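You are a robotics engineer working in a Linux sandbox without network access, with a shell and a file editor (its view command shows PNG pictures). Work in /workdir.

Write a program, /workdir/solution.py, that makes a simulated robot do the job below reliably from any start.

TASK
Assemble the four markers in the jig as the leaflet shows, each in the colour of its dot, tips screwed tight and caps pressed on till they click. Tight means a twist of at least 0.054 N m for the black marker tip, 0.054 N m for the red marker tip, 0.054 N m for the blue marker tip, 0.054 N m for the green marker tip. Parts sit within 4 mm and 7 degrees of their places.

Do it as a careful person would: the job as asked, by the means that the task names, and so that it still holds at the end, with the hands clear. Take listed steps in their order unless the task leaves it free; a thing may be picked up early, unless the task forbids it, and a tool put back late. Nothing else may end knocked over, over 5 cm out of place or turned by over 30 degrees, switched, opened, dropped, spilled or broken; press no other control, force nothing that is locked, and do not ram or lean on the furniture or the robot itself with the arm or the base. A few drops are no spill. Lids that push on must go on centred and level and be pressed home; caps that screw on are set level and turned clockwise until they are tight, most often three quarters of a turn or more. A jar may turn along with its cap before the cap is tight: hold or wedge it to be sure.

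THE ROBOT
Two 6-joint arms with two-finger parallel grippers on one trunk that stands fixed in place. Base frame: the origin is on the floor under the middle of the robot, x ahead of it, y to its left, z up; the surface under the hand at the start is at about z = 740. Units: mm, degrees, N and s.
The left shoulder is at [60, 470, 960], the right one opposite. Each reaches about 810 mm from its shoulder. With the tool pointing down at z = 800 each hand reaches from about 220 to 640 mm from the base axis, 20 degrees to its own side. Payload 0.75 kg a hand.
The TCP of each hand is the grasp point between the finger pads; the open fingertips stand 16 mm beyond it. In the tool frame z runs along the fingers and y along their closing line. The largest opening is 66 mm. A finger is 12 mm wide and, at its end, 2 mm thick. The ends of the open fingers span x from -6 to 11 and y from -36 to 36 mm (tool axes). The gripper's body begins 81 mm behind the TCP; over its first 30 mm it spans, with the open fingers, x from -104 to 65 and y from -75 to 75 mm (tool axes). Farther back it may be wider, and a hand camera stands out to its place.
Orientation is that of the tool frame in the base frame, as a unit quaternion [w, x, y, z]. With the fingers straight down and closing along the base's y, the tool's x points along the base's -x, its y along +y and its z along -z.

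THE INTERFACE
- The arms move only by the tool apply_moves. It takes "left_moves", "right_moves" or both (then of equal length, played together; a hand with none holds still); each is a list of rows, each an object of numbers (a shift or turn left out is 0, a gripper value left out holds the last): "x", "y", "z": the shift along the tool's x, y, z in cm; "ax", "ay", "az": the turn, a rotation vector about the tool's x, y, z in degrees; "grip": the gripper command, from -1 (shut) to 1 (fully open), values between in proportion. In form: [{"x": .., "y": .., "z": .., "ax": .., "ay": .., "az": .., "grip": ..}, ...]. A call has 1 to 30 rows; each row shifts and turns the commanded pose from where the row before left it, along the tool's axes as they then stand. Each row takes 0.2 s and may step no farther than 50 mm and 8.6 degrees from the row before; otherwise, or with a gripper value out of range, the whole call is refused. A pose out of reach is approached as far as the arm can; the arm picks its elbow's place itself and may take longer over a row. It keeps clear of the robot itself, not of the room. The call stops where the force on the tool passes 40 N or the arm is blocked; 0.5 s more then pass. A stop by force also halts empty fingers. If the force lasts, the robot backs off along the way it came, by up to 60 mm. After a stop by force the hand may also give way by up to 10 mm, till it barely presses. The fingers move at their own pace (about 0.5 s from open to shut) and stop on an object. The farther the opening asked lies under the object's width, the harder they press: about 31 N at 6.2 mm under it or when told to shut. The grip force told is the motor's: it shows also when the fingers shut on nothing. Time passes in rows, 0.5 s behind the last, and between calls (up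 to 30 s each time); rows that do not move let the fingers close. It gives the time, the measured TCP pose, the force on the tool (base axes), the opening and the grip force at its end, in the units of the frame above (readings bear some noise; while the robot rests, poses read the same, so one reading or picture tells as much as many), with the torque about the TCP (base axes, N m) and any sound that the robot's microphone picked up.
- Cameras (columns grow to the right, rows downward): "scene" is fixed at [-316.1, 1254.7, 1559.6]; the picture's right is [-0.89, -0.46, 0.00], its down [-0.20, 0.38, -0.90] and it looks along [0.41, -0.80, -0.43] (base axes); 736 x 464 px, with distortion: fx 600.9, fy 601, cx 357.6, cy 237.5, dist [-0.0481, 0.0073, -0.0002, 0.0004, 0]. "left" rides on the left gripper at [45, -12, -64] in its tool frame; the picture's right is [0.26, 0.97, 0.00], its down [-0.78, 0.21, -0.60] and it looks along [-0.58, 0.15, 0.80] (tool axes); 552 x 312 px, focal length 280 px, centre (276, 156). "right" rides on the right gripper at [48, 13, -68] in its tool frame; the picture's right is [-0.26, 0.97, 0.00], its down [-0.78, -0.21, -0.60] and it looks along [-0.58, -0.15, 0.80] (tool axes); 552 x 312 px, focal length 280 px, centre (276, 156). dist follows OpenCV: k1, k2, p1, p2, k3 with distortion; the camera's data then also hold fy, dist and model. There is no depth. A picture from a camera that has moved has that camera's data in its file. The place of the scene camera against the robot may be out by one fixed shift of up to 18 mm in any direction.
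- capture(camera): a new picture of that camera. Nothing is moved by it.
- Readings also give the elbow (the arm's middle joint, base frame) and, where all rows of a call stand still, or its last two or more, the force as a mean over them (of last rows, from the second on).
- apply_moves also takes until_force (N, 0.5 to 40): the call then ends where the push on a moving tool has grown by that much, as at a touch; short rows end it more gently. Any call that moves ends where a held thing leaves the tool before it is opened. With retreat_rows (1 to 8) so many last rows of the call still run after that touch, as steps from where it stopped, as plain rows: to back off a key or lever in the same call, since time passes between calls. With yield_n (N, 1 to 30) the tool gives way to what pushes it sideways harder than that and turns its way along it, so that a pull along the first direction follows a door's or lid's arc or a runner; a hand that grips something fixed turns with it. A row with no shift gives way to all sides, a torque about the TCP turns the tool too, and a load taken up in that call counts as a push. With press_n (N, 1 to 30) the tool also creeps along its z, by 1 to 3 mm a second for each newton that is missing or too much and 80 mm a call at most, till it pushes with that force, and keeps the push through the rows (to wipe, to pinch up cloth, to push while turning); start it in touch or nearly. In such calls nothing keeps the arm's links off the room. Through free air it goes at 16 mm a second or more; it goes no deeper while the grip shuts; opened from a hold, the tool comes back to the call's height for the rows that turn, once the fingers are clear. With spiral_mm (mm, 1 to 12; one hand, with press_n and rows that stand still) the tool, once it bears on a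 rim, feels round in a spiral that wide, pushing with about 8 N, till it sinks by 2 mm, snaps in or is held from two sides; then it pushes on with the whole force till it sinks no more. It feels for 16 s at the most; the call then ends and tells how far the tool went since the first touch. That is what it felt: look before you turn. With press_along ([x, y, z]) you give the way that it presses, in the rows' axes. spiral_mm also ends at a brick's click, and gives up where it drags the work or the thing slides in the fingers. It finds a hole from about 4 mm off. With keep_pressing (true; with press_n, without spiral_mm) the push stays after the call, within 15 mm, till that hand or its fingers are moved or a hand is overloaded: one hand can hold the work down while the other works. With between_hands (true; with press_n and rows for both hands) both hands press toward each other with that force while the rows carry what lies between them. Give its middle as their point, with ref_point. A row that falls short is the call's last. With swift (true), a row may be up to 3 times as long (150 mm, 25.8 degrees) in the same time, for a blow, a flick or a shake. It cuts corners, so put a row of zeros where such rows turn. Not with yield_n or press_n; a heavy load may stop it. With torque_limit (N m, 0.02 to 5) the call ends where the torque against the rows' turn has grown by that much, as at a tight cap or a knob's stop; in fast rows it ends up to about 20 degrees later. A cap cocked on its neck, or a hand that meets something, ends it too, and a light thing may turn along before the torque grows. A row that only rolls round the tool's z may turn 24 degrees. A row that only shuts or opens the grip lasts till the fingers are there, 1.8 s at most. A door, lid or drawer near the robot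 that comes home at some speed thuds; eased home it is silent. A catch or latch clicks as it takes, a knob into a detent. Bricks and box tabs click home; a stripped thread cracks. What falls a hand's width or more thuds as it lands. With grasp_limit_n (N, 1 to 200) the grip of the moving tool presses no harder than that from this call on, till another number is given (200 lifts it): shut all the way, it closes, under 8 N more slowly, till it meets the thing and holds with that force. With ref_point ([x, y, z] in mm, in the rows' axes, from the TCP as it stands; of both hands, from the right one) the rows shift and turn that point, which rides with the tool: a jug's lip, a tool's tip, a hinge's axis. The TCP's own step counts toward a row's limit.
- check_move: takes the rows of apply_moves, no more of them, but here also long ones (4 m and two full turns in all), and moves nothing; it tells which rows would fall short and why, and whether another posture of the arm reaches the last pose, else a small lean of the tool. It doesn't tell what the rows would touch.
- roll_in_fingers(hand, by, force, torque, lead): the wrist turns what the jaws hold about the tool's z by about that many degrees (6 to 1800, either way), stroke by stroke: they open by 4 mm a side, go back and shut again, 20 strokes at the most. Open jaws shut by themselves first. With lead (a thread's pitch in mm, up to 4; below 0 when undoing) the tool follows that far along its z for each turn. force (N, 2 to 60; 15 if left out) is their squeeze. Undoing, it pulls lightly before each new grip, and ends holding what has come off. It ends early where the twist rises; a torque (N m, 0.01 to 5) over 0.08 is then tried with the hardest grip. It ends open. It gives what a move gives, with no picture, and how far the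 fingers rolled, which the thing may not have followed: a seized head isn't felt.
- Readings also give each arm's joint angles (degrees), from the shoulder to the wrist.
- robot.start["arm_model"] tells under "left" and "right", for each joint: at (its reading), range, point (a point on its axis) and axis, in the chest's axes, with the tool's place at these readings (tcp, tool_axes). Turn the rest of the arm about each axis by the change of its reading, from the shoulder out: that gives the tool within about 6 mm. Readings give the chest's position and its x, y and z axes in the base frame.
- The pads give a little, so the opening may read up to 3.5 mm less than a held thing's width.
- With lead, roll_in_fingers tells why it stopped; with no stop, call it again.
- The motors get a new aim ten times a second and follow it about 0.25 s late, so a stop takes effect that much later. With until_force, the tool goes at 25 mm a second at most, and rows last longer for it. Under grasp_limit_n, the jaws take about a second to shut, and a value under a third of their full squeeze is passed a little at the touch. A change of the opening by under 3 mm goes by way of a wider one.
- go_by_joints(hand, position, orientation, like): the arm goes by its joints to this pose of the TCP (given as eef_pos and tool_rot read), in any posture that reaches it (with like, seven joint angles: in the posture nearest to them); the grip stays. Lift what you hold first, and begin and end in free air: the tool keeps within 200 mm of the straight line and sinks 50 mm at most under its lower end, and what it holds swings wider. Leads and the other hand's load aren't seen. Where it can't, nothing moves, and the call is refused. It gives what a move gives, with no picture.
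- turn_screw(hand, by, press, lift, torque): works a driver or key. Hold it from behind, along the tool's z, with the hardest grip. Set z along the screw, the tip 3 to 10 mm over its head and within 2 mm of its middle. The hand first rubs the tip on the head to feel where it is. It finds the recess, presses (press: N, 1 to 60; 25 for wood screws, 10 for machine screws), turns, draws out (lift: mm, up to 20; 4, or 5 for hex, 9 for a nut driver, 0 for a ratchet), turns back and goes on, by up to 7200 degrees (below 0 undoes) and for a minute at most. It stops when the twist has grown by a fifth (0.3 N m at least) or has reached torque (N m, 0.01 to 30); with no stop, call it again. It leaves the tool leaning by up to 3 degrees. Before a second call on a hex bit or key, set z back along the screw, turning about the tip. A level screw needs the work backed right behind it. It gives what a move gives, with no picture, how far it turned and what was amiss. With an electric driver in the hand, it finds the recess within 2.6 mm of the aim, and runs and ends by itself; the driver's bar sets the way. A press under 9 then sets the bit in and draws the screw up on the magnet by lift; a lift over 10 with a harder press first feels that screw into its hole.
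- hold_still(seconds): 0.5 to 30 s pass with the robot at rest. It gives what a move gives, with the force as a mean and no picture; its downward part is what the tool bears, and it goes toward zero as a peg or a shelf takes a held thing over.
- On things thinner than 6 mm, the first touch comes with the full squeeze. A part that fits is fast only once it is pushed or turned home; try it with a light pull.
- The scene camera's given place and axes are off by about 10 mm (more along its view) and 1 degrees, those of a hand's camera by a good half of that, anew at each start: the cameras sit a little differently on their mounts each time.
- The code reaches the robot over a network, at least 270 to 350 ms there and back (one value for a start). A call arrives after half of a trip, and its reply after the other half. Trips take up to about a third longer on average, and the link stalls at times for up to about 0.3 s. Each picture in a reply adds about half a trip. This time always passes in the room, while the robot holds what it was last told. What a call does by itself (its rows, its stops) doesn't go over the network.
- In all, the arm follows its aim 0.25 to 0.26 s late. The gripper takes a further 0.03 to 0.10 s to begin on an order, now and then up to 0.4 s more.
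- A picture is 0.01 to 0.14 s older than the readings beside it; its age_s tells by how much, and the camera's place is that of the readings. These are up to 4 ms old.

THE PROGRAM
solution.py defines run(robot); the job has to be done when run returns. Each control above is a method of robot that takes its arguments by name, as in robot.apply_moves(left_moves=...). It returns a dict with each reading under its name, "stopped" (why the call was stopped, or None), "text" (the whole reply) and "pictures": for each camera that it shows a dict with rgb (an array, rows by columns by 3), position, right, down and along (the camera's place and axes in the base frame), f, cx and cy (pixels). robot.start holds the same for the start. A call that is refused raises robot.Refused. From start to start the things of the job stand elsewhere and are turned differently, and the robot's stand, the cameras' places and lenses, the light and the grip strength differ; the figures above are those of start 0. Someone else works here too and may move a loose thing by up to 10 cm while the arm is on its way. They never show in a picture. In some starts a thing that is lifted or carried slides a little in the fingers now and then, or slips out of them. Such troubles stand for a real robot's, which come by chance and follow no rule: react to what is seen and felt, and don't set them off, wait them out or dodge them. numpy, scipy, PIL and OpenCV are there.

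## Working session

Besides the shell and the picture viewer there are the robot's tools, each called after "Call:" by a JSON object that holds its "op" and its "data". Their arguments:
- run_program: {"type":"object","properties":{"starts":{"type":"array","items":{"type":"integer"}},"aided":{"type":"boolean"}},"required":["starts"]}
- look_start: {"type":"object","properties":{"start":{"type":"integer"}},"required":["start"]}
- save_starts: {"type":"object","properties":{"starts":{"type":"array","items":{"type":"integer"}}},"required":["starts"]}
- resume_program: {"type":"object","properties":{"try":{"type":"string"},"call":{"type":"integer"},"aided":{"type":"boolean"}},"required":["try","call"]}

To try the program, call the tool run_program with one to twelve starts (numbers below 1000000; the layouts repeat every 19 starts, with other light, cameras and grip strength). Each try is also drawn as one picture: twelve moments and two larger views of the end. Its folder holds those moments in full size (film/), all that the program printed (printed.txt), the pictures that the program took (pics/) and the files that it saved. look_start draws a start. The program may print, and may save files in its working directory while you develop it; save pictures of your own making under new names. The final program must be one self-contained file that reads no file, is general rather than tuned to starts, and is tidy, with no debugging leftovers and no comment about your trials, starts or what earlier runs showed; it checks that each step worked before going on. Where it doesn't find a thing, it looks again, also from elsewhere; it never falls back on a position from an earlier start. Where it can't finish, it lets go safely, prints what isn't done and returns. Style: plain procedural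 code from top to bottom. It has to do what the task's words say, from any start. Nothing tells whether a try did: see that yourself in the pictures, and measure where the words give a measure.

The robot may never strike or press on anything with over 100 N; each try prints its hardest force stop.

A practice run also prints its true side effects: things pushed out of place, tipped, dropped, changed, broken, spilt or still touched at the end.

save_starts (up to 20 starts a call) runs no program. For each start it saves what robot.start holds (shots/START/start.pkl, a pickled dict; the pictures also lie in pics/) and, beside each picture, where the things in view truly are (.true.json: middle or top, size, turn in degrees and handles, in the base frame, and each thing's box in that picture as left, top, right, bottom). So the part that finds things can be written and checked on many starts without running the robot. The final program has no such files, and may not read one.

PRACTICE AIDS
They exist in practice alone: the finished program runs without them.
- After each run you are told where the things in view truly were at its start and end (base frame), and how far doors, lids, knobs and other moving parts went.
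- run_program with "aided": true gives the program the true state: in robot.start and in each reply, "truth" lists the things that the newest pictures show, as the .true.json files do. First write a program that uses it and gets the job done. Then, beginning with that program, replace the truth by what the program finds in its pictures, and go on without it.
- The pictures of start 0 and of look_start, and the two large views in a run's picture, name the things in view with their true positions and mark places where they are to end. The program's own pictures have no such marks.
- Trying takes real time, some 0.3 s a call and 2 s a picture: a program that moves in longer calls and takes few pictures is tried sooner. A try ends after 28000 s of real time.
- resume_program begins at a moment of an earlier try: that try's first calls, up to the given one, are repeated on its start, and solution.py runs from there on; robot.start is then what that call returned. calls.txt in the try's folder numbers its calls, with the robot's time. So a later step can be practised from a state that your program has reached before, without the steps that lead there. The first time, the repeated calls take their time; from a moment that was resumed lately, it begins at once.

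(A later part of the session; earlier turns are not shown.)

View /workdir/dev/m2.png

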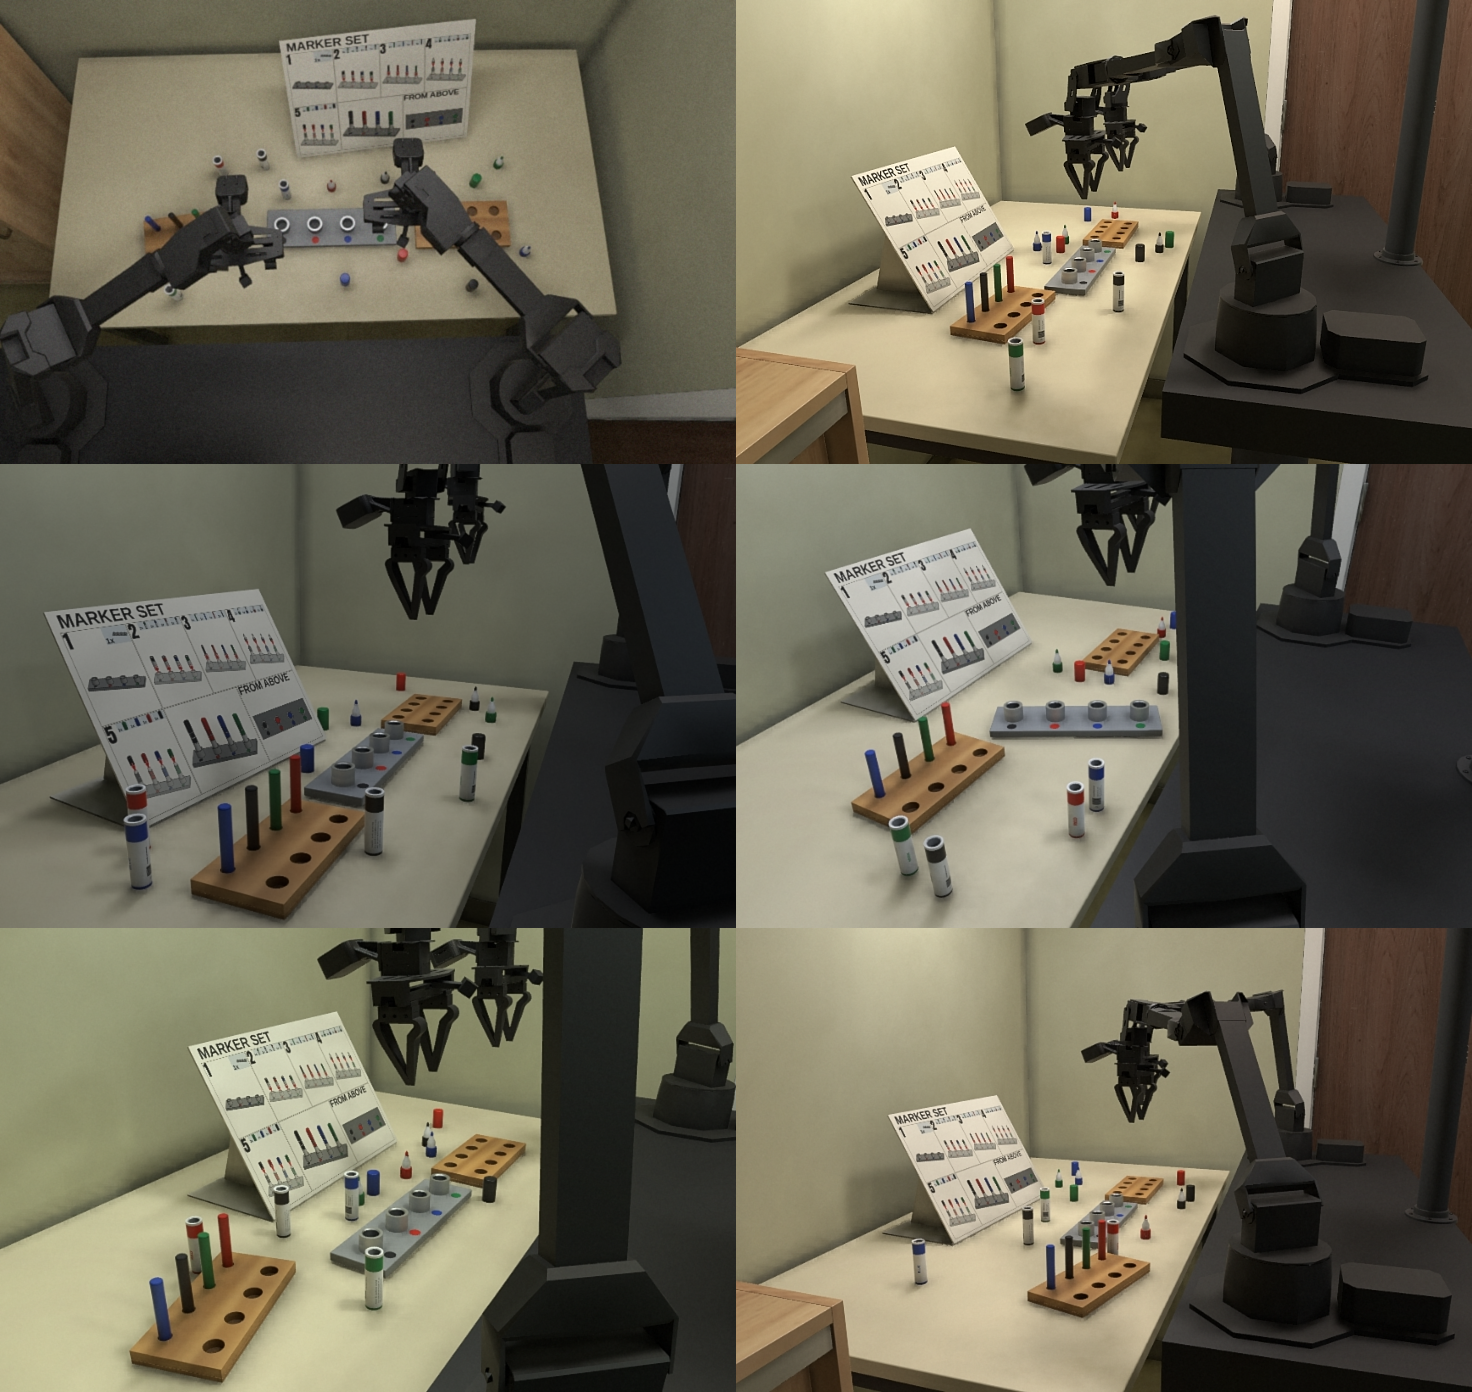

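```bash
cd /workdir; cat > dev/lib0.py <<'E'
import numpy as np, pickle, time
from scipy.spatial.transform import Rotation as Rot
LOG=[]
S={}
def q2R(q): return Rot.from_quat([q[1],q[2],q[3],q[0]]).as_matrix()
def R2q(R):
    q=Rot.from_matrix(R).as_quat(); return [float(q[3]),float(q[0]),float(q[1]),float(q[2])]
def pose(r,h): return np.array(r[h+'_eef_pos'],float),q2R(r[h+'_tool_rot'])
def note(tag,r):
    LOG.append((tag,r))
    if 'left_eef_pos' in r: S['r']=r
    return r
def dump():
    pickle.dump(LOG,open('log.pkl','wb'))
def init(robot):
    S['robot']=robot; note('start',robot.start)
    S['cmd']={h:pose(robot.start,h) for h in ('left','right')}
DOWN=np.diag([-1.,1,-1])
def ori(az,tilt,roll=0):
    return Rot.from_euler('z',az,degrees=True).as_matrix()@Rot.from_euler('y',-tilt,degrees=True).as_matrix()@DOWN@Rot.from_euler('z',roll,degrees=True).as_matrix()
def rows_to(p0,R0,p1,R1,step=30,ang=7,grip=None):
    rv=Rot.from_matrix(R0.T@R1).as_rotvec(degrees=True)
    n=int(max(1,np.ceil(np.linalg.norm(p1-p0)/step),np.ceil(np.linalg.norm(rv)/ang)))
    rows=[];R=R0
    for i in range(n):
        d=R.T@(p1-p0)/n/10
        row=dict(x=d[0],y=d[1],z=d[2],ax=rv[0]/n,ay=rv[1]/n,az=rv[2]/n)
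        row={k:float(v) for k,v in row.items()}
        if grip is not None: row['grip']=grip
        rows.append(row)
        R=R@Rot.from_rotvec(rv/n,degrees=True).as_matrix()
    return rows
def show(h,tag=''):
    r=S['r'];p,R=pose(r,h);pc,Rc=S['cmd'][h]
    print(tag,h,'t',r['clock'],'p',p,'err',np.round(p-pc,1),np.round(Rot.from_matrix(R@Rc.T).as_rotvec(degrees=True),2),'F',r[h+'_ft_force'],'M',r[h+'_moment'],'w',r[h+'_grip_width'],r[h+'_grip_force'],'q',r[h+'_joint angles'],r['stopped'],list(r.get('pictures',{})))
def move(h,p,R,step=30,ang=7,grip=None,still=0,**kw):
    p=np.array(p,float)
    rows=rows_to(*S['cmd'][h],p,R,step,ang,grip)+[{}]*still
    for i in range(0,len(rows),30):
        r=note('move',S['robot'].apply_moves(**{h+'_moves':rows[i:i+30]},**kw))
    S['cmd'][h]=(p,R)
    show(h)
    return r
def cap(c,tag='cap'):
    return note(tag,S['robot'].capture(camera=c))
E
cat dev/lib0.py > solution.py; cat >> solution.py <<'E'
def run(robot):
    init(robot)
    try:
        t=time.time()
        r=move('right',[400,-300,1000],ori(20,0)); print(r['text'],r.keys(),time.time()-t)
        r=move('left',[480,60,1000],ori(-20,20))
        r=cap('left'); print(r['text'],r.keys(),time.time()-t)
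        for p in [(590,60,960),(570,-20,960),(560,40,880)]:
            move('left',p,ori(-25,30)); cap('left')
        move('left',[400,200,950],ori(-30,0)); cap('left')
        move('left',[348,178,860],ori(-30,0)); cap('left')
        cap('scene')
        move('right',[350,-170,900],ori(40,0)); cap('right')
        move('right',[350,-170,830],ori(40,0)); cap('right')
        for d in [(1,0,0),(1,0,0),(1,0,0),(1,0,0),(-1,0,0),(-1,0,0),(-1,0,0),(-1,0,0),(0,0,1),(0,0,1),(0,0,1),(0,0,1),(0,0,-1),(0,0,-1),(0,0,-1),(0,0,-1),(0,0,0),(0,0,0)]:
            move('right',S['cmd']['right'][0]+d,ori(40,0))
        move('right',[350,-170,900],ori(40,0),grip=-1,still=3); cap('right')
        move('right',[350,-170,900],ori(40,0),grip=-0.35,still=3); cap('right')
        move('right',[420,-100,900],ori(40,0),grip=1,still=3); cap('right')
        r=robot.check_move(right_moves=[{'x':-30}]);print(r)
    finally:
        dump()
E
```

```text
(no output)
```

Call:
{"op": "run_program", "data": {"starts": [3], "aided": true}}

```text
start 3: the program ran to its end; ended at 48 s after 43 calls; force stops 0; side effects: none; picture: runs/003_start3/film.png
truly, at the start (base frame, mm): marker jig middle [450.0, 10.0, 761.0], turned -90.0 degrees; black band barrel middle [591.0, 342.0, 779.0], turned 47.0 degrees; black ink core middle [433.0, 349.0, 789.0], turned -94.0 degrees; red band barrel middle [476.0, 374.0, 779.0], turned -110.0 degrees; red ink core middle [427.0, 245.0, 789.0], turned -94.0 degrees; blue band barrel middle [348.0, 178.0, 779.0], turned 29.0 degrees; blue ink core middle [436.0, 401.0, 789.0], turned -94.0 degrees; green band barrel middle [581.0, 281.0, 779.0], turned -43.0 degrees; green ink core middle [430.0, 297.0, 789.0], turned -94.0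 degrees; black marker tip middle [551.0, -379.0, 766.0], turned 30.0 degrees; black marker cap middle [536.0, 37.0, 760.0], turned 141.0 degrees; red marker tip middle [283.0, -275.0, 766.0], turned 48.0 degrees; red marker cap middle [509.0, -425.0, 760.0], turned -19.0 degrees; blue marker tip middle [300.0, -326.0, 766.0], turned 117.0 degrees; blue marker cap middle [286.0, -216.0, 760.0], turned -20.0 degrees; green marker tip middle [350.0, -170.0, 766.0], turned 40.0 degrees
truly, at the end (base frame, mm): marker jig middle [450.0, 10.0, 761.0], turned -90.0 degrees; black band barrel middle [591.0, 342.0, 779.0], turned 47.0 degrees; black ink core middle [433.0, 349.0, 789.0], turned -94.0 degrees; red band barrel middle [476.0, 374.0, 779.0], turned -110.0 degrees; red ink core middle [427.0, 245.0, 789.0], turned -94.0 degrees; blue band barrel middle [348.0, 178.0, 779.0], turned 29.0 degrees; blue ink core middle [436.0, 401.0, 789.0], turned -94.0 degrees; green band barrel middle [581.0, 281.0, 779.0], turned -43.0 degrees; green ink core middle [430.0, 297.0, 789.0], turned -94.0 degrees; black marker tip middle [551.0, -379.0, 766.0], turned 30.0 degrees; black marker cap middle [536.0, 37.0, 760.0], turned 141.0 degrees; red marker tip middle [283.0, -275.0, 766.0], turned 48.0 degrees; red marker cap middle [509.0, -425.0, 760.0], turned -19.0 degrees; blue marker tip middle [300.0, -326.0, 766.0], turned 117.0 degrees; blue marker cap middle [286.0, -216.0, 760.0], turned -20.0 degrees; green marker tip middle [350.0, -170.0, 766.0], turned 40.0 degrees
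', 'right hand would fall short': 'row 1 (row 1: the arm is stretched; short by 227.0 mm and 0.0 degrees; no clear posture reaches the last pose from here)', 'truth': [{'name': 'marker jig', 'centre': [450.0, 10.0, 761.0], 'size': [300.0, 90.0, 42.0], 'yaw': -90.0, 'tilt': 0, 'foot_top_z': [740.0, 782.0]}, {'name': 'black band barrel', 'centre': [591.0, 342.0, 779.0], 'size': [22.0, 22.0, 78.0], 'yaw': 47.0, 'tilt': 0, 'foot_top_z': [740.0, 818.0]}, {'name': 'black ink core', 'centre': [433.0, 349.0, 789.0], 'size': [14.0, 14.0, 86.0], 'yaw': -94.0, 'tilt': 0, 'foot_top_z': [746.0, 832.0]}, {'name': 'red band barrel', 'centre': [476.0, 374.0, 779.0], 'size': [22.0, 22.0, 78.0], 'yaw': -110.0, 'tilt': 0, 'foot_top_z': [740.0, 818.0]}, {'name': 'red ink core', 'centre': [427.0, 245.0, 789.0], 'size': [14.0, 14.0, 86.0], 'yaw': -94.0, 'tilt': 0, 'foot_top_z': [746.0, 832.0]}, {'name': 'blue band barrel', 'centre': [348.0, 178.0, 779.0], 'size': [22.0, 22.0, 78.0], 'yaw': 29.0, 'tilt': 0, 'foot_top_z': [740.0, 818.0]}, {'name': 'blue ink core', 'centre': [436.0, 401.0, 789.0], 'size': [14.0, 14.0, 86.0], 'yaw': -94.0, 'tilt': 0, 'foot_top_z': [746.0, 832.0]}, {'name': 'green band barrel', 'centre': [581.0, 281.0, 779.0], 'size': [22.0, 22.0, 78.0], 'yaw': -43.0, 'tilt': 0, 'foot_top_z': [740.0, 818.0]}, {'name': 'green ink core', 'centre': [430.0, 297.0, 789.0], 'size': [14.0, 14.0, 86.0], 'yaw': -94.0, 'tilt': 0, 'foot_top_z': [746.0, 832.0]}, {'name': 'black marker tip', 'centre': [551.0, -379.0, 766.0], 'size': [21.0, 21.0, 52.0], 'yaw': 30.0, 'tilt': 0, 'foot_top_z': [740.0, 792.0]}, {'name': 'black marker cap', 'centre': [536.0, 37.0, 760.0], 'size': [23.0, 23.0, 41.0], 'yaw': 141.0, 'tilt': 0, 'foot_top_z': [740.0, 781.0]}, {'name': 'red marker tip', 'centre': [283.0,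 -275.0, 766.0], 'size': [21.0, 21.0, 52.0], 'yaw': 48.0, 'tilt': 0, 'foot_top_z': [740.0, 792.0]}, {'name': 'red marker cap', 'centre': [509.0, -425.0, 760.0], 'size': [23.0, 23.0, 41.0], 'yaw': -19.0, 'tilt': 0, 'foot_top_z': [740.0, 781.0]}, {'name': 'blue marker tip', 'centre': [300.0, -326.0, 766.0], 'size': [21.0, 21.0, 52.0], 'yaw': 117.0, 'tilt': 0, 'foot_top_z': [740.0, 792.0]}, {'name': 'blue marker cap', 'centre': [286.0, -216.0, 760.0], 'size': [23.0, 23.0, 41.0], 'yaw': -20.0, 'tilt': 0, 'foot_top_z': [740.0, 781.0]}, {'name': 'green marker tip', 'centre': [350.0, -170.0, 766.0], 'size': [21.0, 21.0, 52.0], 'yaw': 40.0, 'tilt': 0, 'foot_top_z': [740.0, 792.0]}], 'pictures': {}}
```

View /workdir/runs/002_start3/pics/000_scene.png

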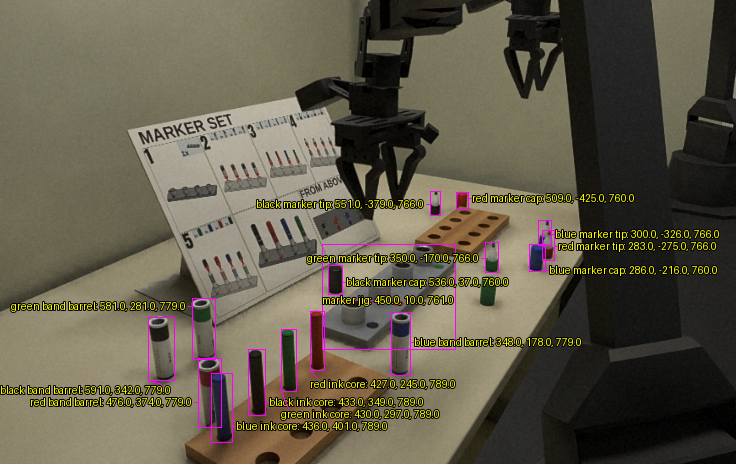

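```bash
cd /workdir; ls runs/003_start3 runs/003_start3/pics runs/003_start3/film; cut -c1-420 runs/003_start3/printed.txt; head -20 runs/003_start3/calls.txt | cut -c1-200
```

```text
runs/003_start3:
calls.txt
film
film.png
log.pkl
pics
printed.txt
solution.py

runs/003_start3/film:
00_0s.png
01_6s.png
02_13s.png
03_13s.png
04_16s.png
05_22s.png
06_27s.png
07_32s.png
08_37s.png
09_37s.png
10_44s.png
11_48s.png

runs/003_start3/pics:
000_left.json
000_left.png
000_right.json
000_right.png
000_scene.json
000_scene.png
003_left.json
003_left.png
006_left.json
006_left.png
008_left.json
008_left.png
010_left.json
010_left.png
013_left.json
013_left.png
015_left.json
015_left.png
016_scene.json
016_scene.png
018_right.json
018_right.png
020_right.json
020_right.png
044_right.json
044_right.png
047_right.json
047_right.png
049_right.json
049_right.png
 right t 1.9 p [ 399.5 -296.  1000.1] err [-0.5  4.   0.1] [0.21 0.15 0.04] F [2.4, 0.9, 2.6] M [-0.1, 0.22, 0.0] w 66.0 0.1 q [27.0, 5.2, 0.0, 95.0, 0.3, 79.9, 6.9] None []
clock: 1.9
left_eef_pos: [388.7, 154.2, 954.3]
left_tool_rot: [-0.003, 0.001, 1.0, 0.004]
left_ft_force: [1.8, -1.9, 1.2]
left_moment: [0.16, 0.23, 0.02]
left_grip_width: 66.0
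left_grip_force: 0.1
left_joint angles: [43.9, 21.4, 0.0, 80.8, 0.0, 78.4, 43.7]
left_elbow: [179.1, 356.1, 1218.0]
right_eef_pos: [399.5, -296.0, 1000.1]
right_tool_rot: [-0.001, -0.174, 0.985, 0.002]
right_ft_force: [2.4, 0.9, 2.6]
right_moment: [-0.1, 0.22, 0.0]
right_grip_width: 66.0
right_grip_force: 0.1
right_joint angles: [27.0, 5.2, 0.0, 95.0, 0.3, 79.9, 6.9]
right_elbow: [137.0, -431.1, 1253.0]
right joints allow a turn about the tool's z of: [160.0, -180.0]
chest position: [0.0, 0.1, 959.8]
chest axes: [[1.0, 0.0, 0.0], [0.0, 1.0, 0.0], [0.0, 0.0, 1.0]] dict_keys(['stopped', 'text', 'clock', 'left_eef_pos', 'left_tool_rot', 'left_ft_force', 'left_moment', 'left_grip_width', 'left_grip_force', 'left_joint angles', 'left_elbow', 'right_eef_pos', 'right_tool_rot', 'right_ft_force', 'right_moment', 'right_grip_width', 'right_grip_force', 'right_joint angles', 'right_elbow', "right joints allow a turn about 
 left t 3.7 p [ 475.2   64.9 1002.4] err [-4.8  4.9  2.4] [-0.04  0.26  0.58] F [-10.7, 11.9, -4.5] M [-0.03, 0.09, 0.02] w 66.0 0.1 q [47.4, 34.8, 0.0, 51.7, -9.3, 76.1, 28.7] None []
taken dict_keys(['stopped', 'text', 'taken', 'truth', 'pictures']) 1.9733107089996338
 left t 6.1 p [588.8  63.8 961.3] err [-1.2  3.8  1.3] [-0.12 -0.01 -0.02] F [-16.6, 12.7, -4.4] M [-0.07, -0.14, 0.01] w 66.0 0.1 q [39.7, 51.2, 0.0, 32.5, -7.8, 67.2, 15.8] None []
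 left t 7.7 p [584.4  44.  953.6] err [14.4 64.  -6.4] [ 0.55  0.69 -0.12] F [-2.2, 1.7, 1.1] M [0.1, 0.21, -0.01] w 66.0 0.0 q [41.4, 62.1, 0.0, 12.3, -8.2, 77.6, 16.0] None []
 left t 10.1 p [572.3  98.3 859.3] err [ 12.3  58.3 -20.7] [1.08 1.66 0.07] F [12.6, -10.2, -2.6] M [0.08, 0.2, 0.08] w 66.0 0.2 q [37.9, 45.6, 0.0, 62.3, -8.8, 45.2, 17.5] None []
 left t 13.1 p [412.8 255.4 943.8] err [12.8 55.4 -6.2] [-0.13  0.39 -0.02] F [8.7, -5.6, -0.2] M [-0.07, -0.21, 0.05] w 66.0 0.0 q [31.1, 13.7, 0.0, 94.6, 0.3, 72.0, 1.0] None []
 left t 15.4 p [365.6 236.9 866.5] err [17.6 58.9  6.5] [-0.79 -0.74 -0.02] F [2.8, -1.4, 3.6] M [0.18, 0.13, -0.05] w 66.0 0.2 q [37.2, 14.5, 0.0, 109.8, 0.3, 54.6, 7.0] None []
 right t 18.3 p [ 349.6 -173.2  901.3] err [-0.4 -3.2  1.3] [ 0.11  0.04 -0.38] F [-6.2, -5.4, -0.5] M [-0.17, 0.14, 0.02] w 66.0 0.1 q [45.7, 16.8, 0.0, 98.7, 0.1, 64.5, 6.0] None []
 right t 20.2 p [ 351.8 -167.2  837.3] err [1.8 2.8 7.3] [ 0.71 -0.6  -0.12] F [1.5, 0.9, 3.6] M [-0.2, 0.1, 0.05] w 66.0 0.0 q [46.0, 23.4, 0.0, 102.3, 0.1, 53.5, 6.0] None []
 right t 21.8 p [ 351.8 -167.9  835.3] err [0.8 2.1 5.3] [ 0.67 -0.49 -0.23] F [-0.9, -0.3, 2.3] M [-0.17, 0.09, 0.04] w 66.0 0.0 q [45.9, 23.6, 0.0, 102.3, 0.1, 53.3, 6.0] None []
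 right t 22.8 p [ 351.7 -168.1  833.6] err [-0.3  1.9  3.6] [ 0.48 -0.31 -0.23] F [-5.9, -5.3, 1.8] M [0.0, -0.06, 0.01] w 66.0 0.2 q [45.9, 23.8, 0.0, 102.3, 0.1, 53.3, 6.0] None []
 right t 23.9 p [ 352.6 -169.   833.6] err [-0.4  1.   3.6] [ 0.48 -0.31 -0.23] F [-5.2, -4.2, 1.1] M [0.06, -0.09, -0.03] w 66.0 0.0 q [45.8, 23.9, 0.0, 102.3, 0.1, 53.3, 5.8] None []
 right t 25.0 p [ 352.9 -169.1  833.3] err [-1.1  0.9  3.3] [ 0.48 -0.31 -0.23] F [-6.9, -6.6, 0.9] M [0.06, -0.15, -0.01] w 66.0 0.0 q [45.7, 23.9, 0.0, 102.3, 0.1, 53.3, 5.8] None []
 right t 26.0 p [ 353.2 -168.9  832.9] err [0.2 1.1 2.9] [ 0.48 -0.31 -0.23] F [-6.9, -6.4, 0.9] M [0.07, -0.13, 0.03] w 66.0 0.1 q [45.7, 24.0, 0.0, 102.2, 0.1, 53.4, 5.8] None []
 right t 27.0 p [ 353.3 -168.7  832.9] err [1.3 1.3 2.9] [ 0.48 -0.31 -0.23] F [-1.3, -1.1, 1.0] M [0.01, -0.01, 0.05] w 66.0 0.0 q [45.7, 24.1, 0.0, 102.1, 0.2, 53.4, 5.8] None []
 right t 28.0 p [ 353.3 -168.7  832.9] err [2.3 1.3 2.9] [ 0.48 -0.31 -0.23] F [-1.7, -2.4, 0.9] M [0.0, -0.06, 0.08] w 66.0 0.0 q [45.7, 24.1, 0.0, 102.1, 0.2, 53.4, 5.8] None []
 right t 29.1 p [ 353.2 -168.5  832.8] err [3.2 1.5 2.8] [ 0.48 -0.31 -0.23] F [1.0, 0.1, 1.8] M [-0.06, 0.0, 0.02] w 66.0 0.1 q [45.7, 24.1, 0.0, 102.1, 0.2, 53.4, 5.8] None []
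 right t 30.1 p [ 352.3 -168.   832.5] err [2.3 2.  1.5] [ 0.48 -0.31 -0.12] F [1.2, -0.5, 1.2] M [-0.07, 0.05, 0.04] w 66.0 0.0 q [45.9, 24.1, 0.0, 102.1, 0.2, 53.4, 5.9] None []
 right t 31.1 p [ 352.2 -168.   832.4] err [2.2 2.  0.4] [ 0.44 -0.21 -0.12] F [1.5, 1.2, -1.0] M [0.12, -0.14, 0.0] w 66.0 0.1 q [45.9, 24.1, 0.0, 102.1, 0.2, 53.4, 5.9] None []
 right t 32.1 p [ 352.  -168.1  832.4] err [ 2.   1.9 -0.6] [ 0.44 -0.21 -0.12] F [0.8, 0.7, 0.1] M [0.09, -0.17, 0.05] w 66.0 0.1 q [45.9, 24.1, 0.0, 102.2, 0.2, 53.4, 5.9] None []
 right t 33.2 p [ 351.8 -168.2  832.3] err [ 1.8  1.8 -1.7] [ 0.29 -0.14 -0.12] F [1.4, 0.7, -1.4] M [0.18, -0.18, 0.05] w 66.0 0.0 q [45.9, 24.1, 0.0, 102.2, 0.2, 53.4, 5.9] None []
 right t 34.2 p [ 351.6 -168.   832.3] err [ 1.6  2.  -0.7] [ 0.29 -0.14 -0.12] F [1.0, 0.1, -1.7] M [0.15, -0.19, 0.03] w 66.0 0.1 q [45.9, 24.1, 0.0, 102.2, 0.2, 53.4, 5.9] None []
 right t 35.3 p [ 351.5 -168.1  832.3] err [1.5 1.9 0.3] [ 0.29 -0.14 -0.12] F [1.0, 0.7, -0.3] M [0.04, -0.09, 0.0] w 66.0 0.1 q [45.9, 24.1, 0.0, 102.2, 0.2, 53.4, 5.9] None []
 right t 36.4 p [ 351.1 -168.4  831.9] err [1.1 1.6 0.9] [ 0.25 -0.03 -0.12] F [2.8, 4.0, 2.2] M [-0.17, 0.14, 0.01] w 66.0 0.1 q [45.9, 24.1, 0.0, 102.3, 0.2, 53.4, 5.9] None []
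 right t 37.4 p [ 351.3 -168.6  831.8] err [1.3 1.4 1.8] [ 0.25 -0.03 -0.12] F [1.9, 3.2, 1.8] M [-0.18, 0.15, 0.02] w 66.0 0.0 q [45.9, 24.1, 0.0, 102.3, 0.2, 53.4, 5.9] None []
 right t 38.5 p [ 351.2 -168.8  831.6] err [1.2 1.2 1.6] [ 0.25 -0.03 -0.12] F [3.9, 3.7, 2.1] M [-0.18, 0.13, 0.0] w 66.0 0.0 q [45.9, 24.1, 0.0, 102.4, 0.2, 53.4, 5.9] None []
 right t 39.5 p [ 351.1 -168.9  831.5] err [1.1 1.1 1.5] [ 0.22  0.08 -0.12] F [1.7, 2.8, 1.0] M [-0.19, 0.14, 0.01] w 66.0 0.1 q [45.9, 24.1, 0.0, 102.4, 0.2, 53.4, 5.9] None []
 right t 41.5 p [ 347.3 -173.3  887.1] err [ -2.7  -3.3 -12.9] [-1.2   1.27 -0.23] F [-0.8, -0.4, -4.9] M [0.11, -0.22, 0.02] w 0.0 18.0 q [45.9, 18.7, 0.0, 98.7, 0.1, 64.3, 5.9] None []
 right t 43.8 p [ 347.8 -173.1  889.3] err [ -2.2  -3.1 -10.7] [-1.08  0.95 -0.12] F [2.8, 2.5, -3.3] M [-0.09, 0.12, 0.01] w 21.0 0.0 q [45.9, 18.5, 0.0, 98.6, -0.1, 64.3, 6.0] None []
 right t 46.7 p [ 417.9 -100.1  902.2] err [-2.1 -0.1  2.2] [ 0.08 -0.22 -0.12] F [-8.7, -9.0, -1.8] M [0.19, -0.16, 0.0] w 66.0 0.1 q [46.0, 35.3, 0.0, 67.9, -0.1, 76.7, 6.1] None []
{'stopped': None, 'text': 'right hand would fall short: row 1 (row 1: the arm is stretched; short by 227.0 mm and 0.0 degrees; no clear posture reaches the last pose from here)', 'right hand would fall short': 'row 1 (row 1: the arm is stretched; short by 227.0 mm and 0.0 degrees; no clear posture reaches the last pose from here)', 'truth': [{'name': 'marker jig', 'centre': [450.0, 10.0, 761.0], 'size': [300.0, 90.0,
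1 1.9 s apply_moves
2 3.7 s apply_moves
3 4.1 s capture
4 6.1 s apply_moves
5 6.4 s capture
6 7.7 s apply_moves
7 8.1 s capture
8 10.1 s apply_moves
9 10.4 s capture
10 13.1 s apply_moves
11 13.6 s capture
12 15.4 s apply_moves
13 15.7 s capture
14 16.2 s capture
15 18.3 s apply_moves
16 18.7 s capture
17 20.2 s apply_moves
18 20.6 s capture
19 21.8 s apply_moves
20 22.8 s apply_moves
```

View /workdir/runs/003_start3/film.png

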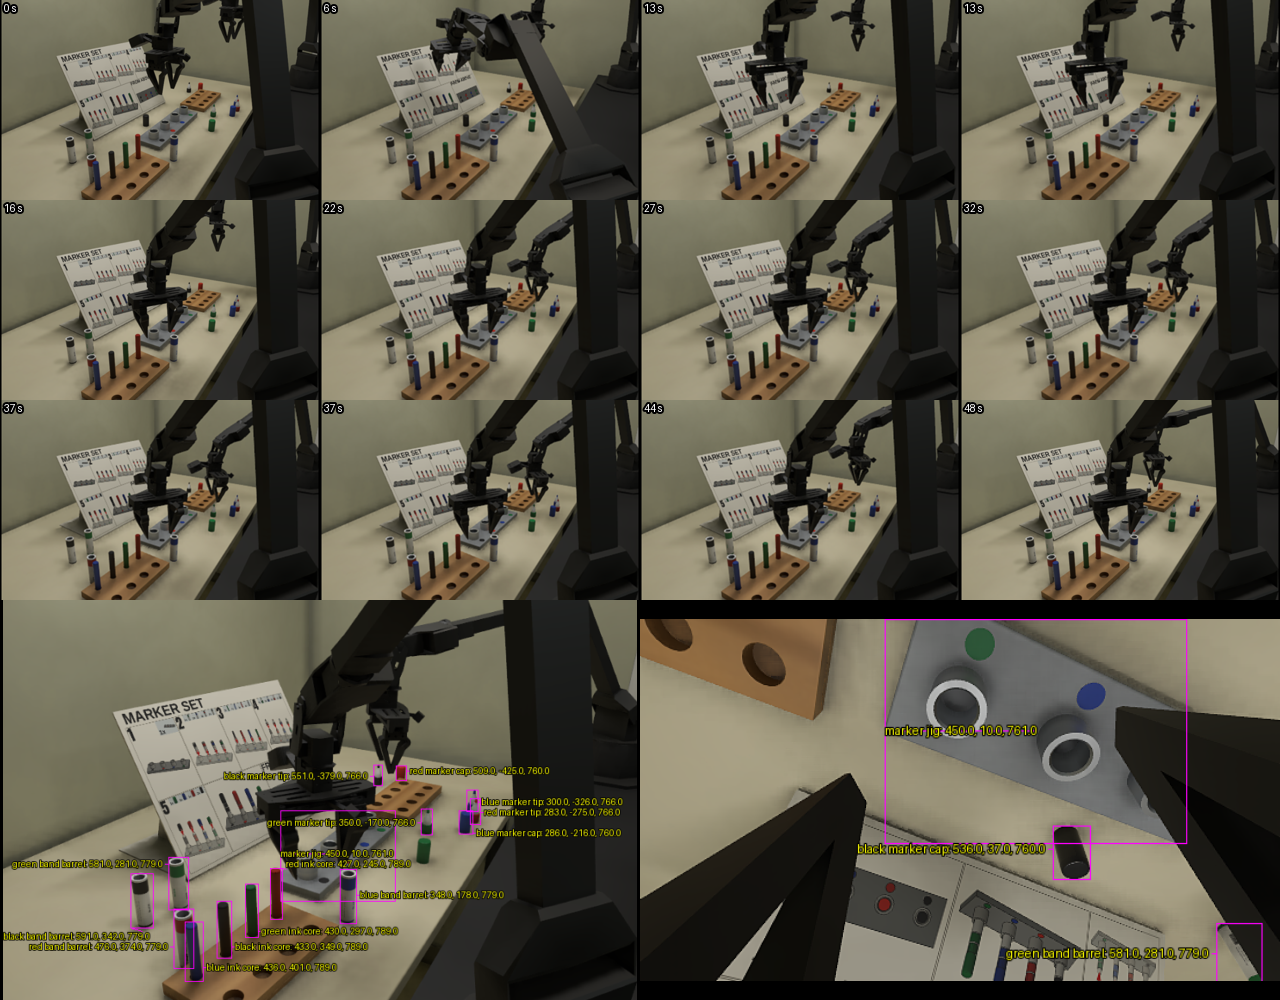

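```bash
cd /workdir; cat > dev/mont.py <<'E'
import sys,cv2,numpy as np
# mont.py cols scale files...
cols=int(sys.argv[1]);sc=float(sys.argv[2]);fs=sys.argv[3:]
ims=[]
for f in fs:
    im=cv2.imread(f)
    if im.shape[1]!=552: im=cv2.resize(im,(552,312),interpolation=cv2.INTER_AREA)
    im=cv2.resize(im,None,fx=sc,fy=sc,interpolation=cv2.INTER_CUBIC if sc>1 else cv2.INTER_AREA)
    cv2.putText(im,f.split('/')[-1][:-4],(3,14),0,0.5,(0,255,255),1)
    ims.append(im)
while len(ims)%cols: ims.append(np.zeros_like(ims[0]))
cv2.imwrite('/workdir/dev/m.png',np.vstack([np.hstack(ims[i:i+cols]) for i in range(0,len(ims),cols)]))
E
P=runs/003_start3/pics; python3 dev/mont.py 2 1.3 $P/013_left.png $P/015_left.png $P/018_right.png $P/020_right.png $P/044_right.png $P/047_right.png; python3 -c "
import cv2,numpy as np
cv2.imwrite('dev/m2.png',np.vstack([cv2.resize(cv2.imread('$P/%s_left.png'%n)[::-1,::-1],None,fx=2,fy=2,interpolation=cv2.INTER_CUBIC) for n in ('003','008')]))"
```

```text
(no output)
```

View /workdir/dev/m.png

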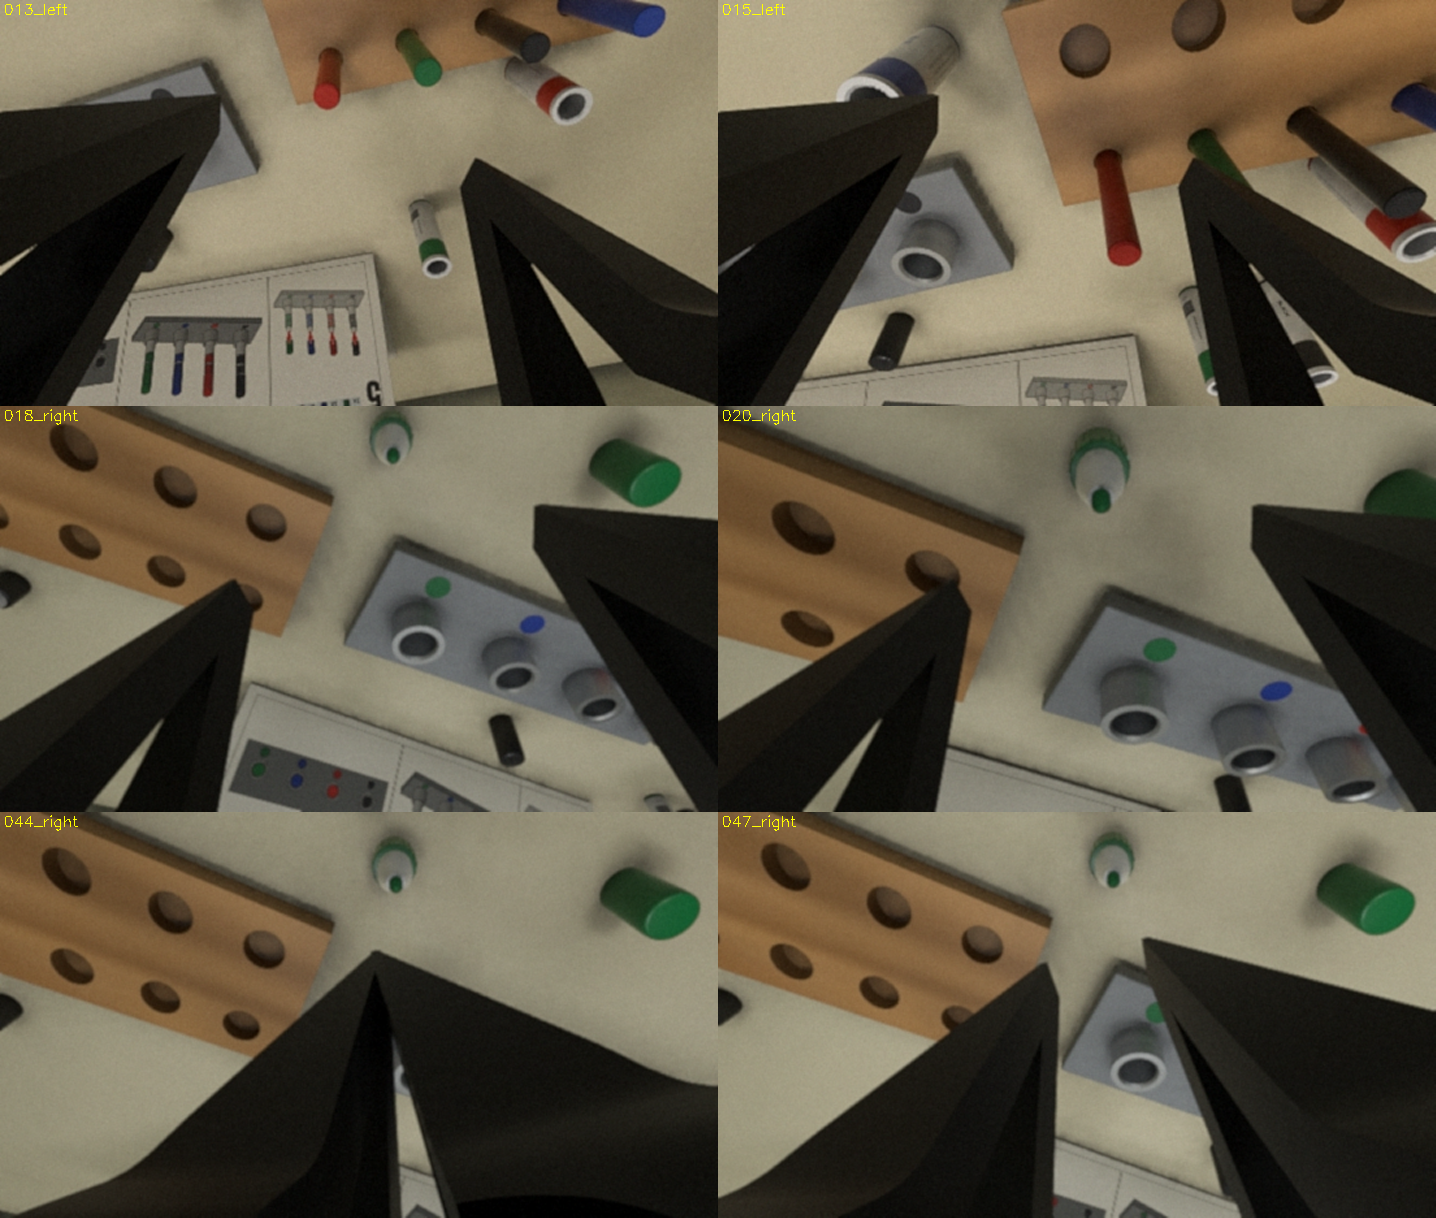

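View /workdir/dev/m2.png

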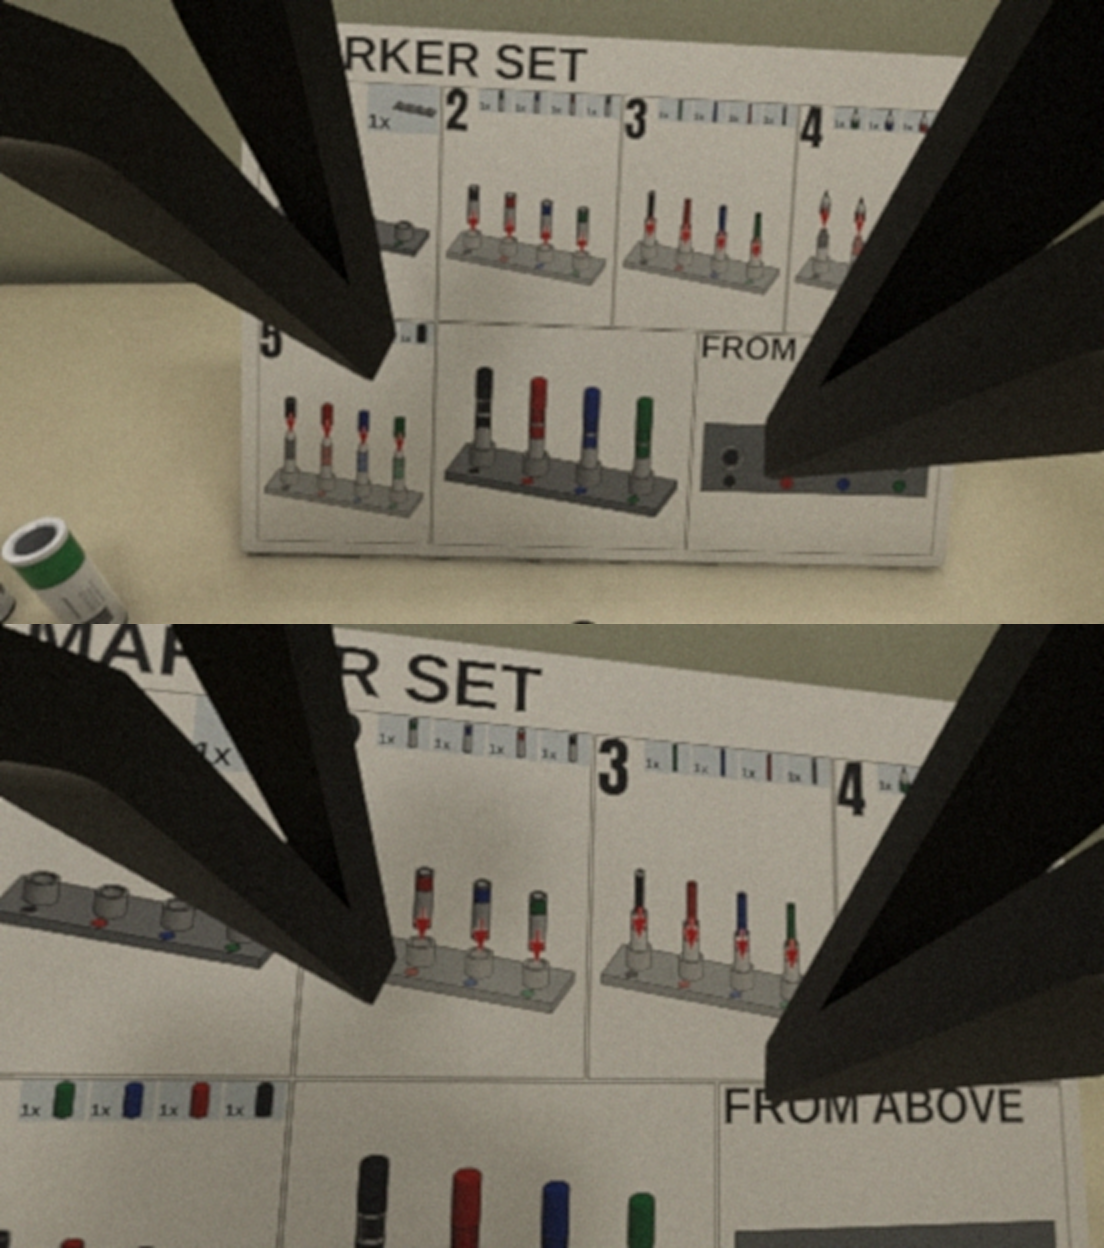

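```bash
cd /workdir; cat >> dev/lib0.py <<'E'
SH={'left':np.array([60,470,960.]),'right':np.array([60,-470,960.])}
L1,L2,L3=305.9,300.,199.8
def Rz(a): return Rot.from_euler('z',a,degrees=True).as_matrix()
def Ry(a): return Rot.from_euler('y',a,degrees=True).as_matrix()
def fk(h,q):
    A=Rz(q[0])@Ry(q[1]);B=A@Ry(q[2]);R=B@Rz(q[3])@Ry(q[4])@Rz(q[5])
    return SH[h]+L1*A[:,2]+L2*B[:,2]+L3*R[:,2],R
def ik(h,p,R):
    w=p-L3*R[:,2]-SH[h];d=np.linalg.norm(w)
    c=(d*d-L1*L1-L2*L2)/(2*L1*L2)
    if abs(c)>1: return None
    b=np.arccos(c);a=np.arctan2(np.hypot(w[0],w[1]),w[2])-np.arctan2(L2*np.sin(b),L1+L2*c)
    y,a,b=np.degrees([np.arctan2(w[1],w[0]),a,b])
    e=Rot.from_matrix((Rz(y)@Ry(a+b)).T@R).as_euler('ZYZ',degrees=True)
    return np.array([y,a,b,*e])
def radial(h,p): return np.degrees(np.arctan2(p[1]-SH[h][1],p[0]-SH[h][0]))
def play(h,poses,grip=None,**kw):
    rows=[];p0,R0=S['cmd'][h]
    for p,R in poses:
        rows+=rows_to(p0,R0,p,R,40,8,grip);p0,R0=p,R
    for i in range(0,len(rows),30):
        r=note('move',S['robot'].apply_moves(**{h+'_moves':rows[i:i+30]},**kw))
    S['cmd'][h]=(p0,R0)
    LOG.append(('cmd',(h,p0,R0)))
    return r
def qerr(h,tag=''):
    p,R=pose(S['r'],h);pc,Rc=S['cmd'][h]
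    print(tag,'dq',np.round(ik(h,p,R)-ik(h,pc,Rc),2),'dp',np.round(p-pc,1),'F',S['r'][h+'_ft_force'],S['r']['stopped'],S['r']['clock'])
def dith(h,p,R,A,n,last=0.0):
    q=ik(h,p,R)
    return [(p,R)]+[fk(h,q+np.array(A)*(-1)**k*(1-(1-last)*k/n)) for k in range(n)]+[(p,R)]
E
cat dev/lib0.py > solution.py; cat >> solution.py <<'E'
np.set_printoptions(suppress=True,linewidth=200)
def run(robot):
    init(robot)
    rng=np.random.default_rng(0)
    try:
        move('left',[330,400,1000],ori(-10,0))
        h='right'
        p=np.array([450,-60,930.]);R=ori(radial(h,p),15)
        play(h,[(p,R)]);qerr(h)
        q=ik(h,p,R);print(q)
        for j in range(6):
            for s in (1,-1):
                d=np.zeros(6);d[j]=3*s
                play(h,[fk(h,q+d)]*4+[fk(h,q+d/2),(p,R)]);qerr(h,f'j{j} {s}')
                play(h,[(p,R)]*5);qerr(h,f'   wait')
        sg=np.array([1,1,-1,1,1,1])
        for A,n,last in [(0.6,8,0),(1.0,8,0),(1.5,8,0),(1.0,14,0),(1.5,14,0),(1.0,14,.4)]:
            for t in range(4):
                d=rng.normal(size=3);d*=25/np.linalg.norm(d)
                play(h,[(p+d,R)]*3+dith(h,p,R,A*sg,n,last));qerr(h,f'dither {A} {n} {last}')
    finally:
        dump()
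E
```

```text
(no output)
```

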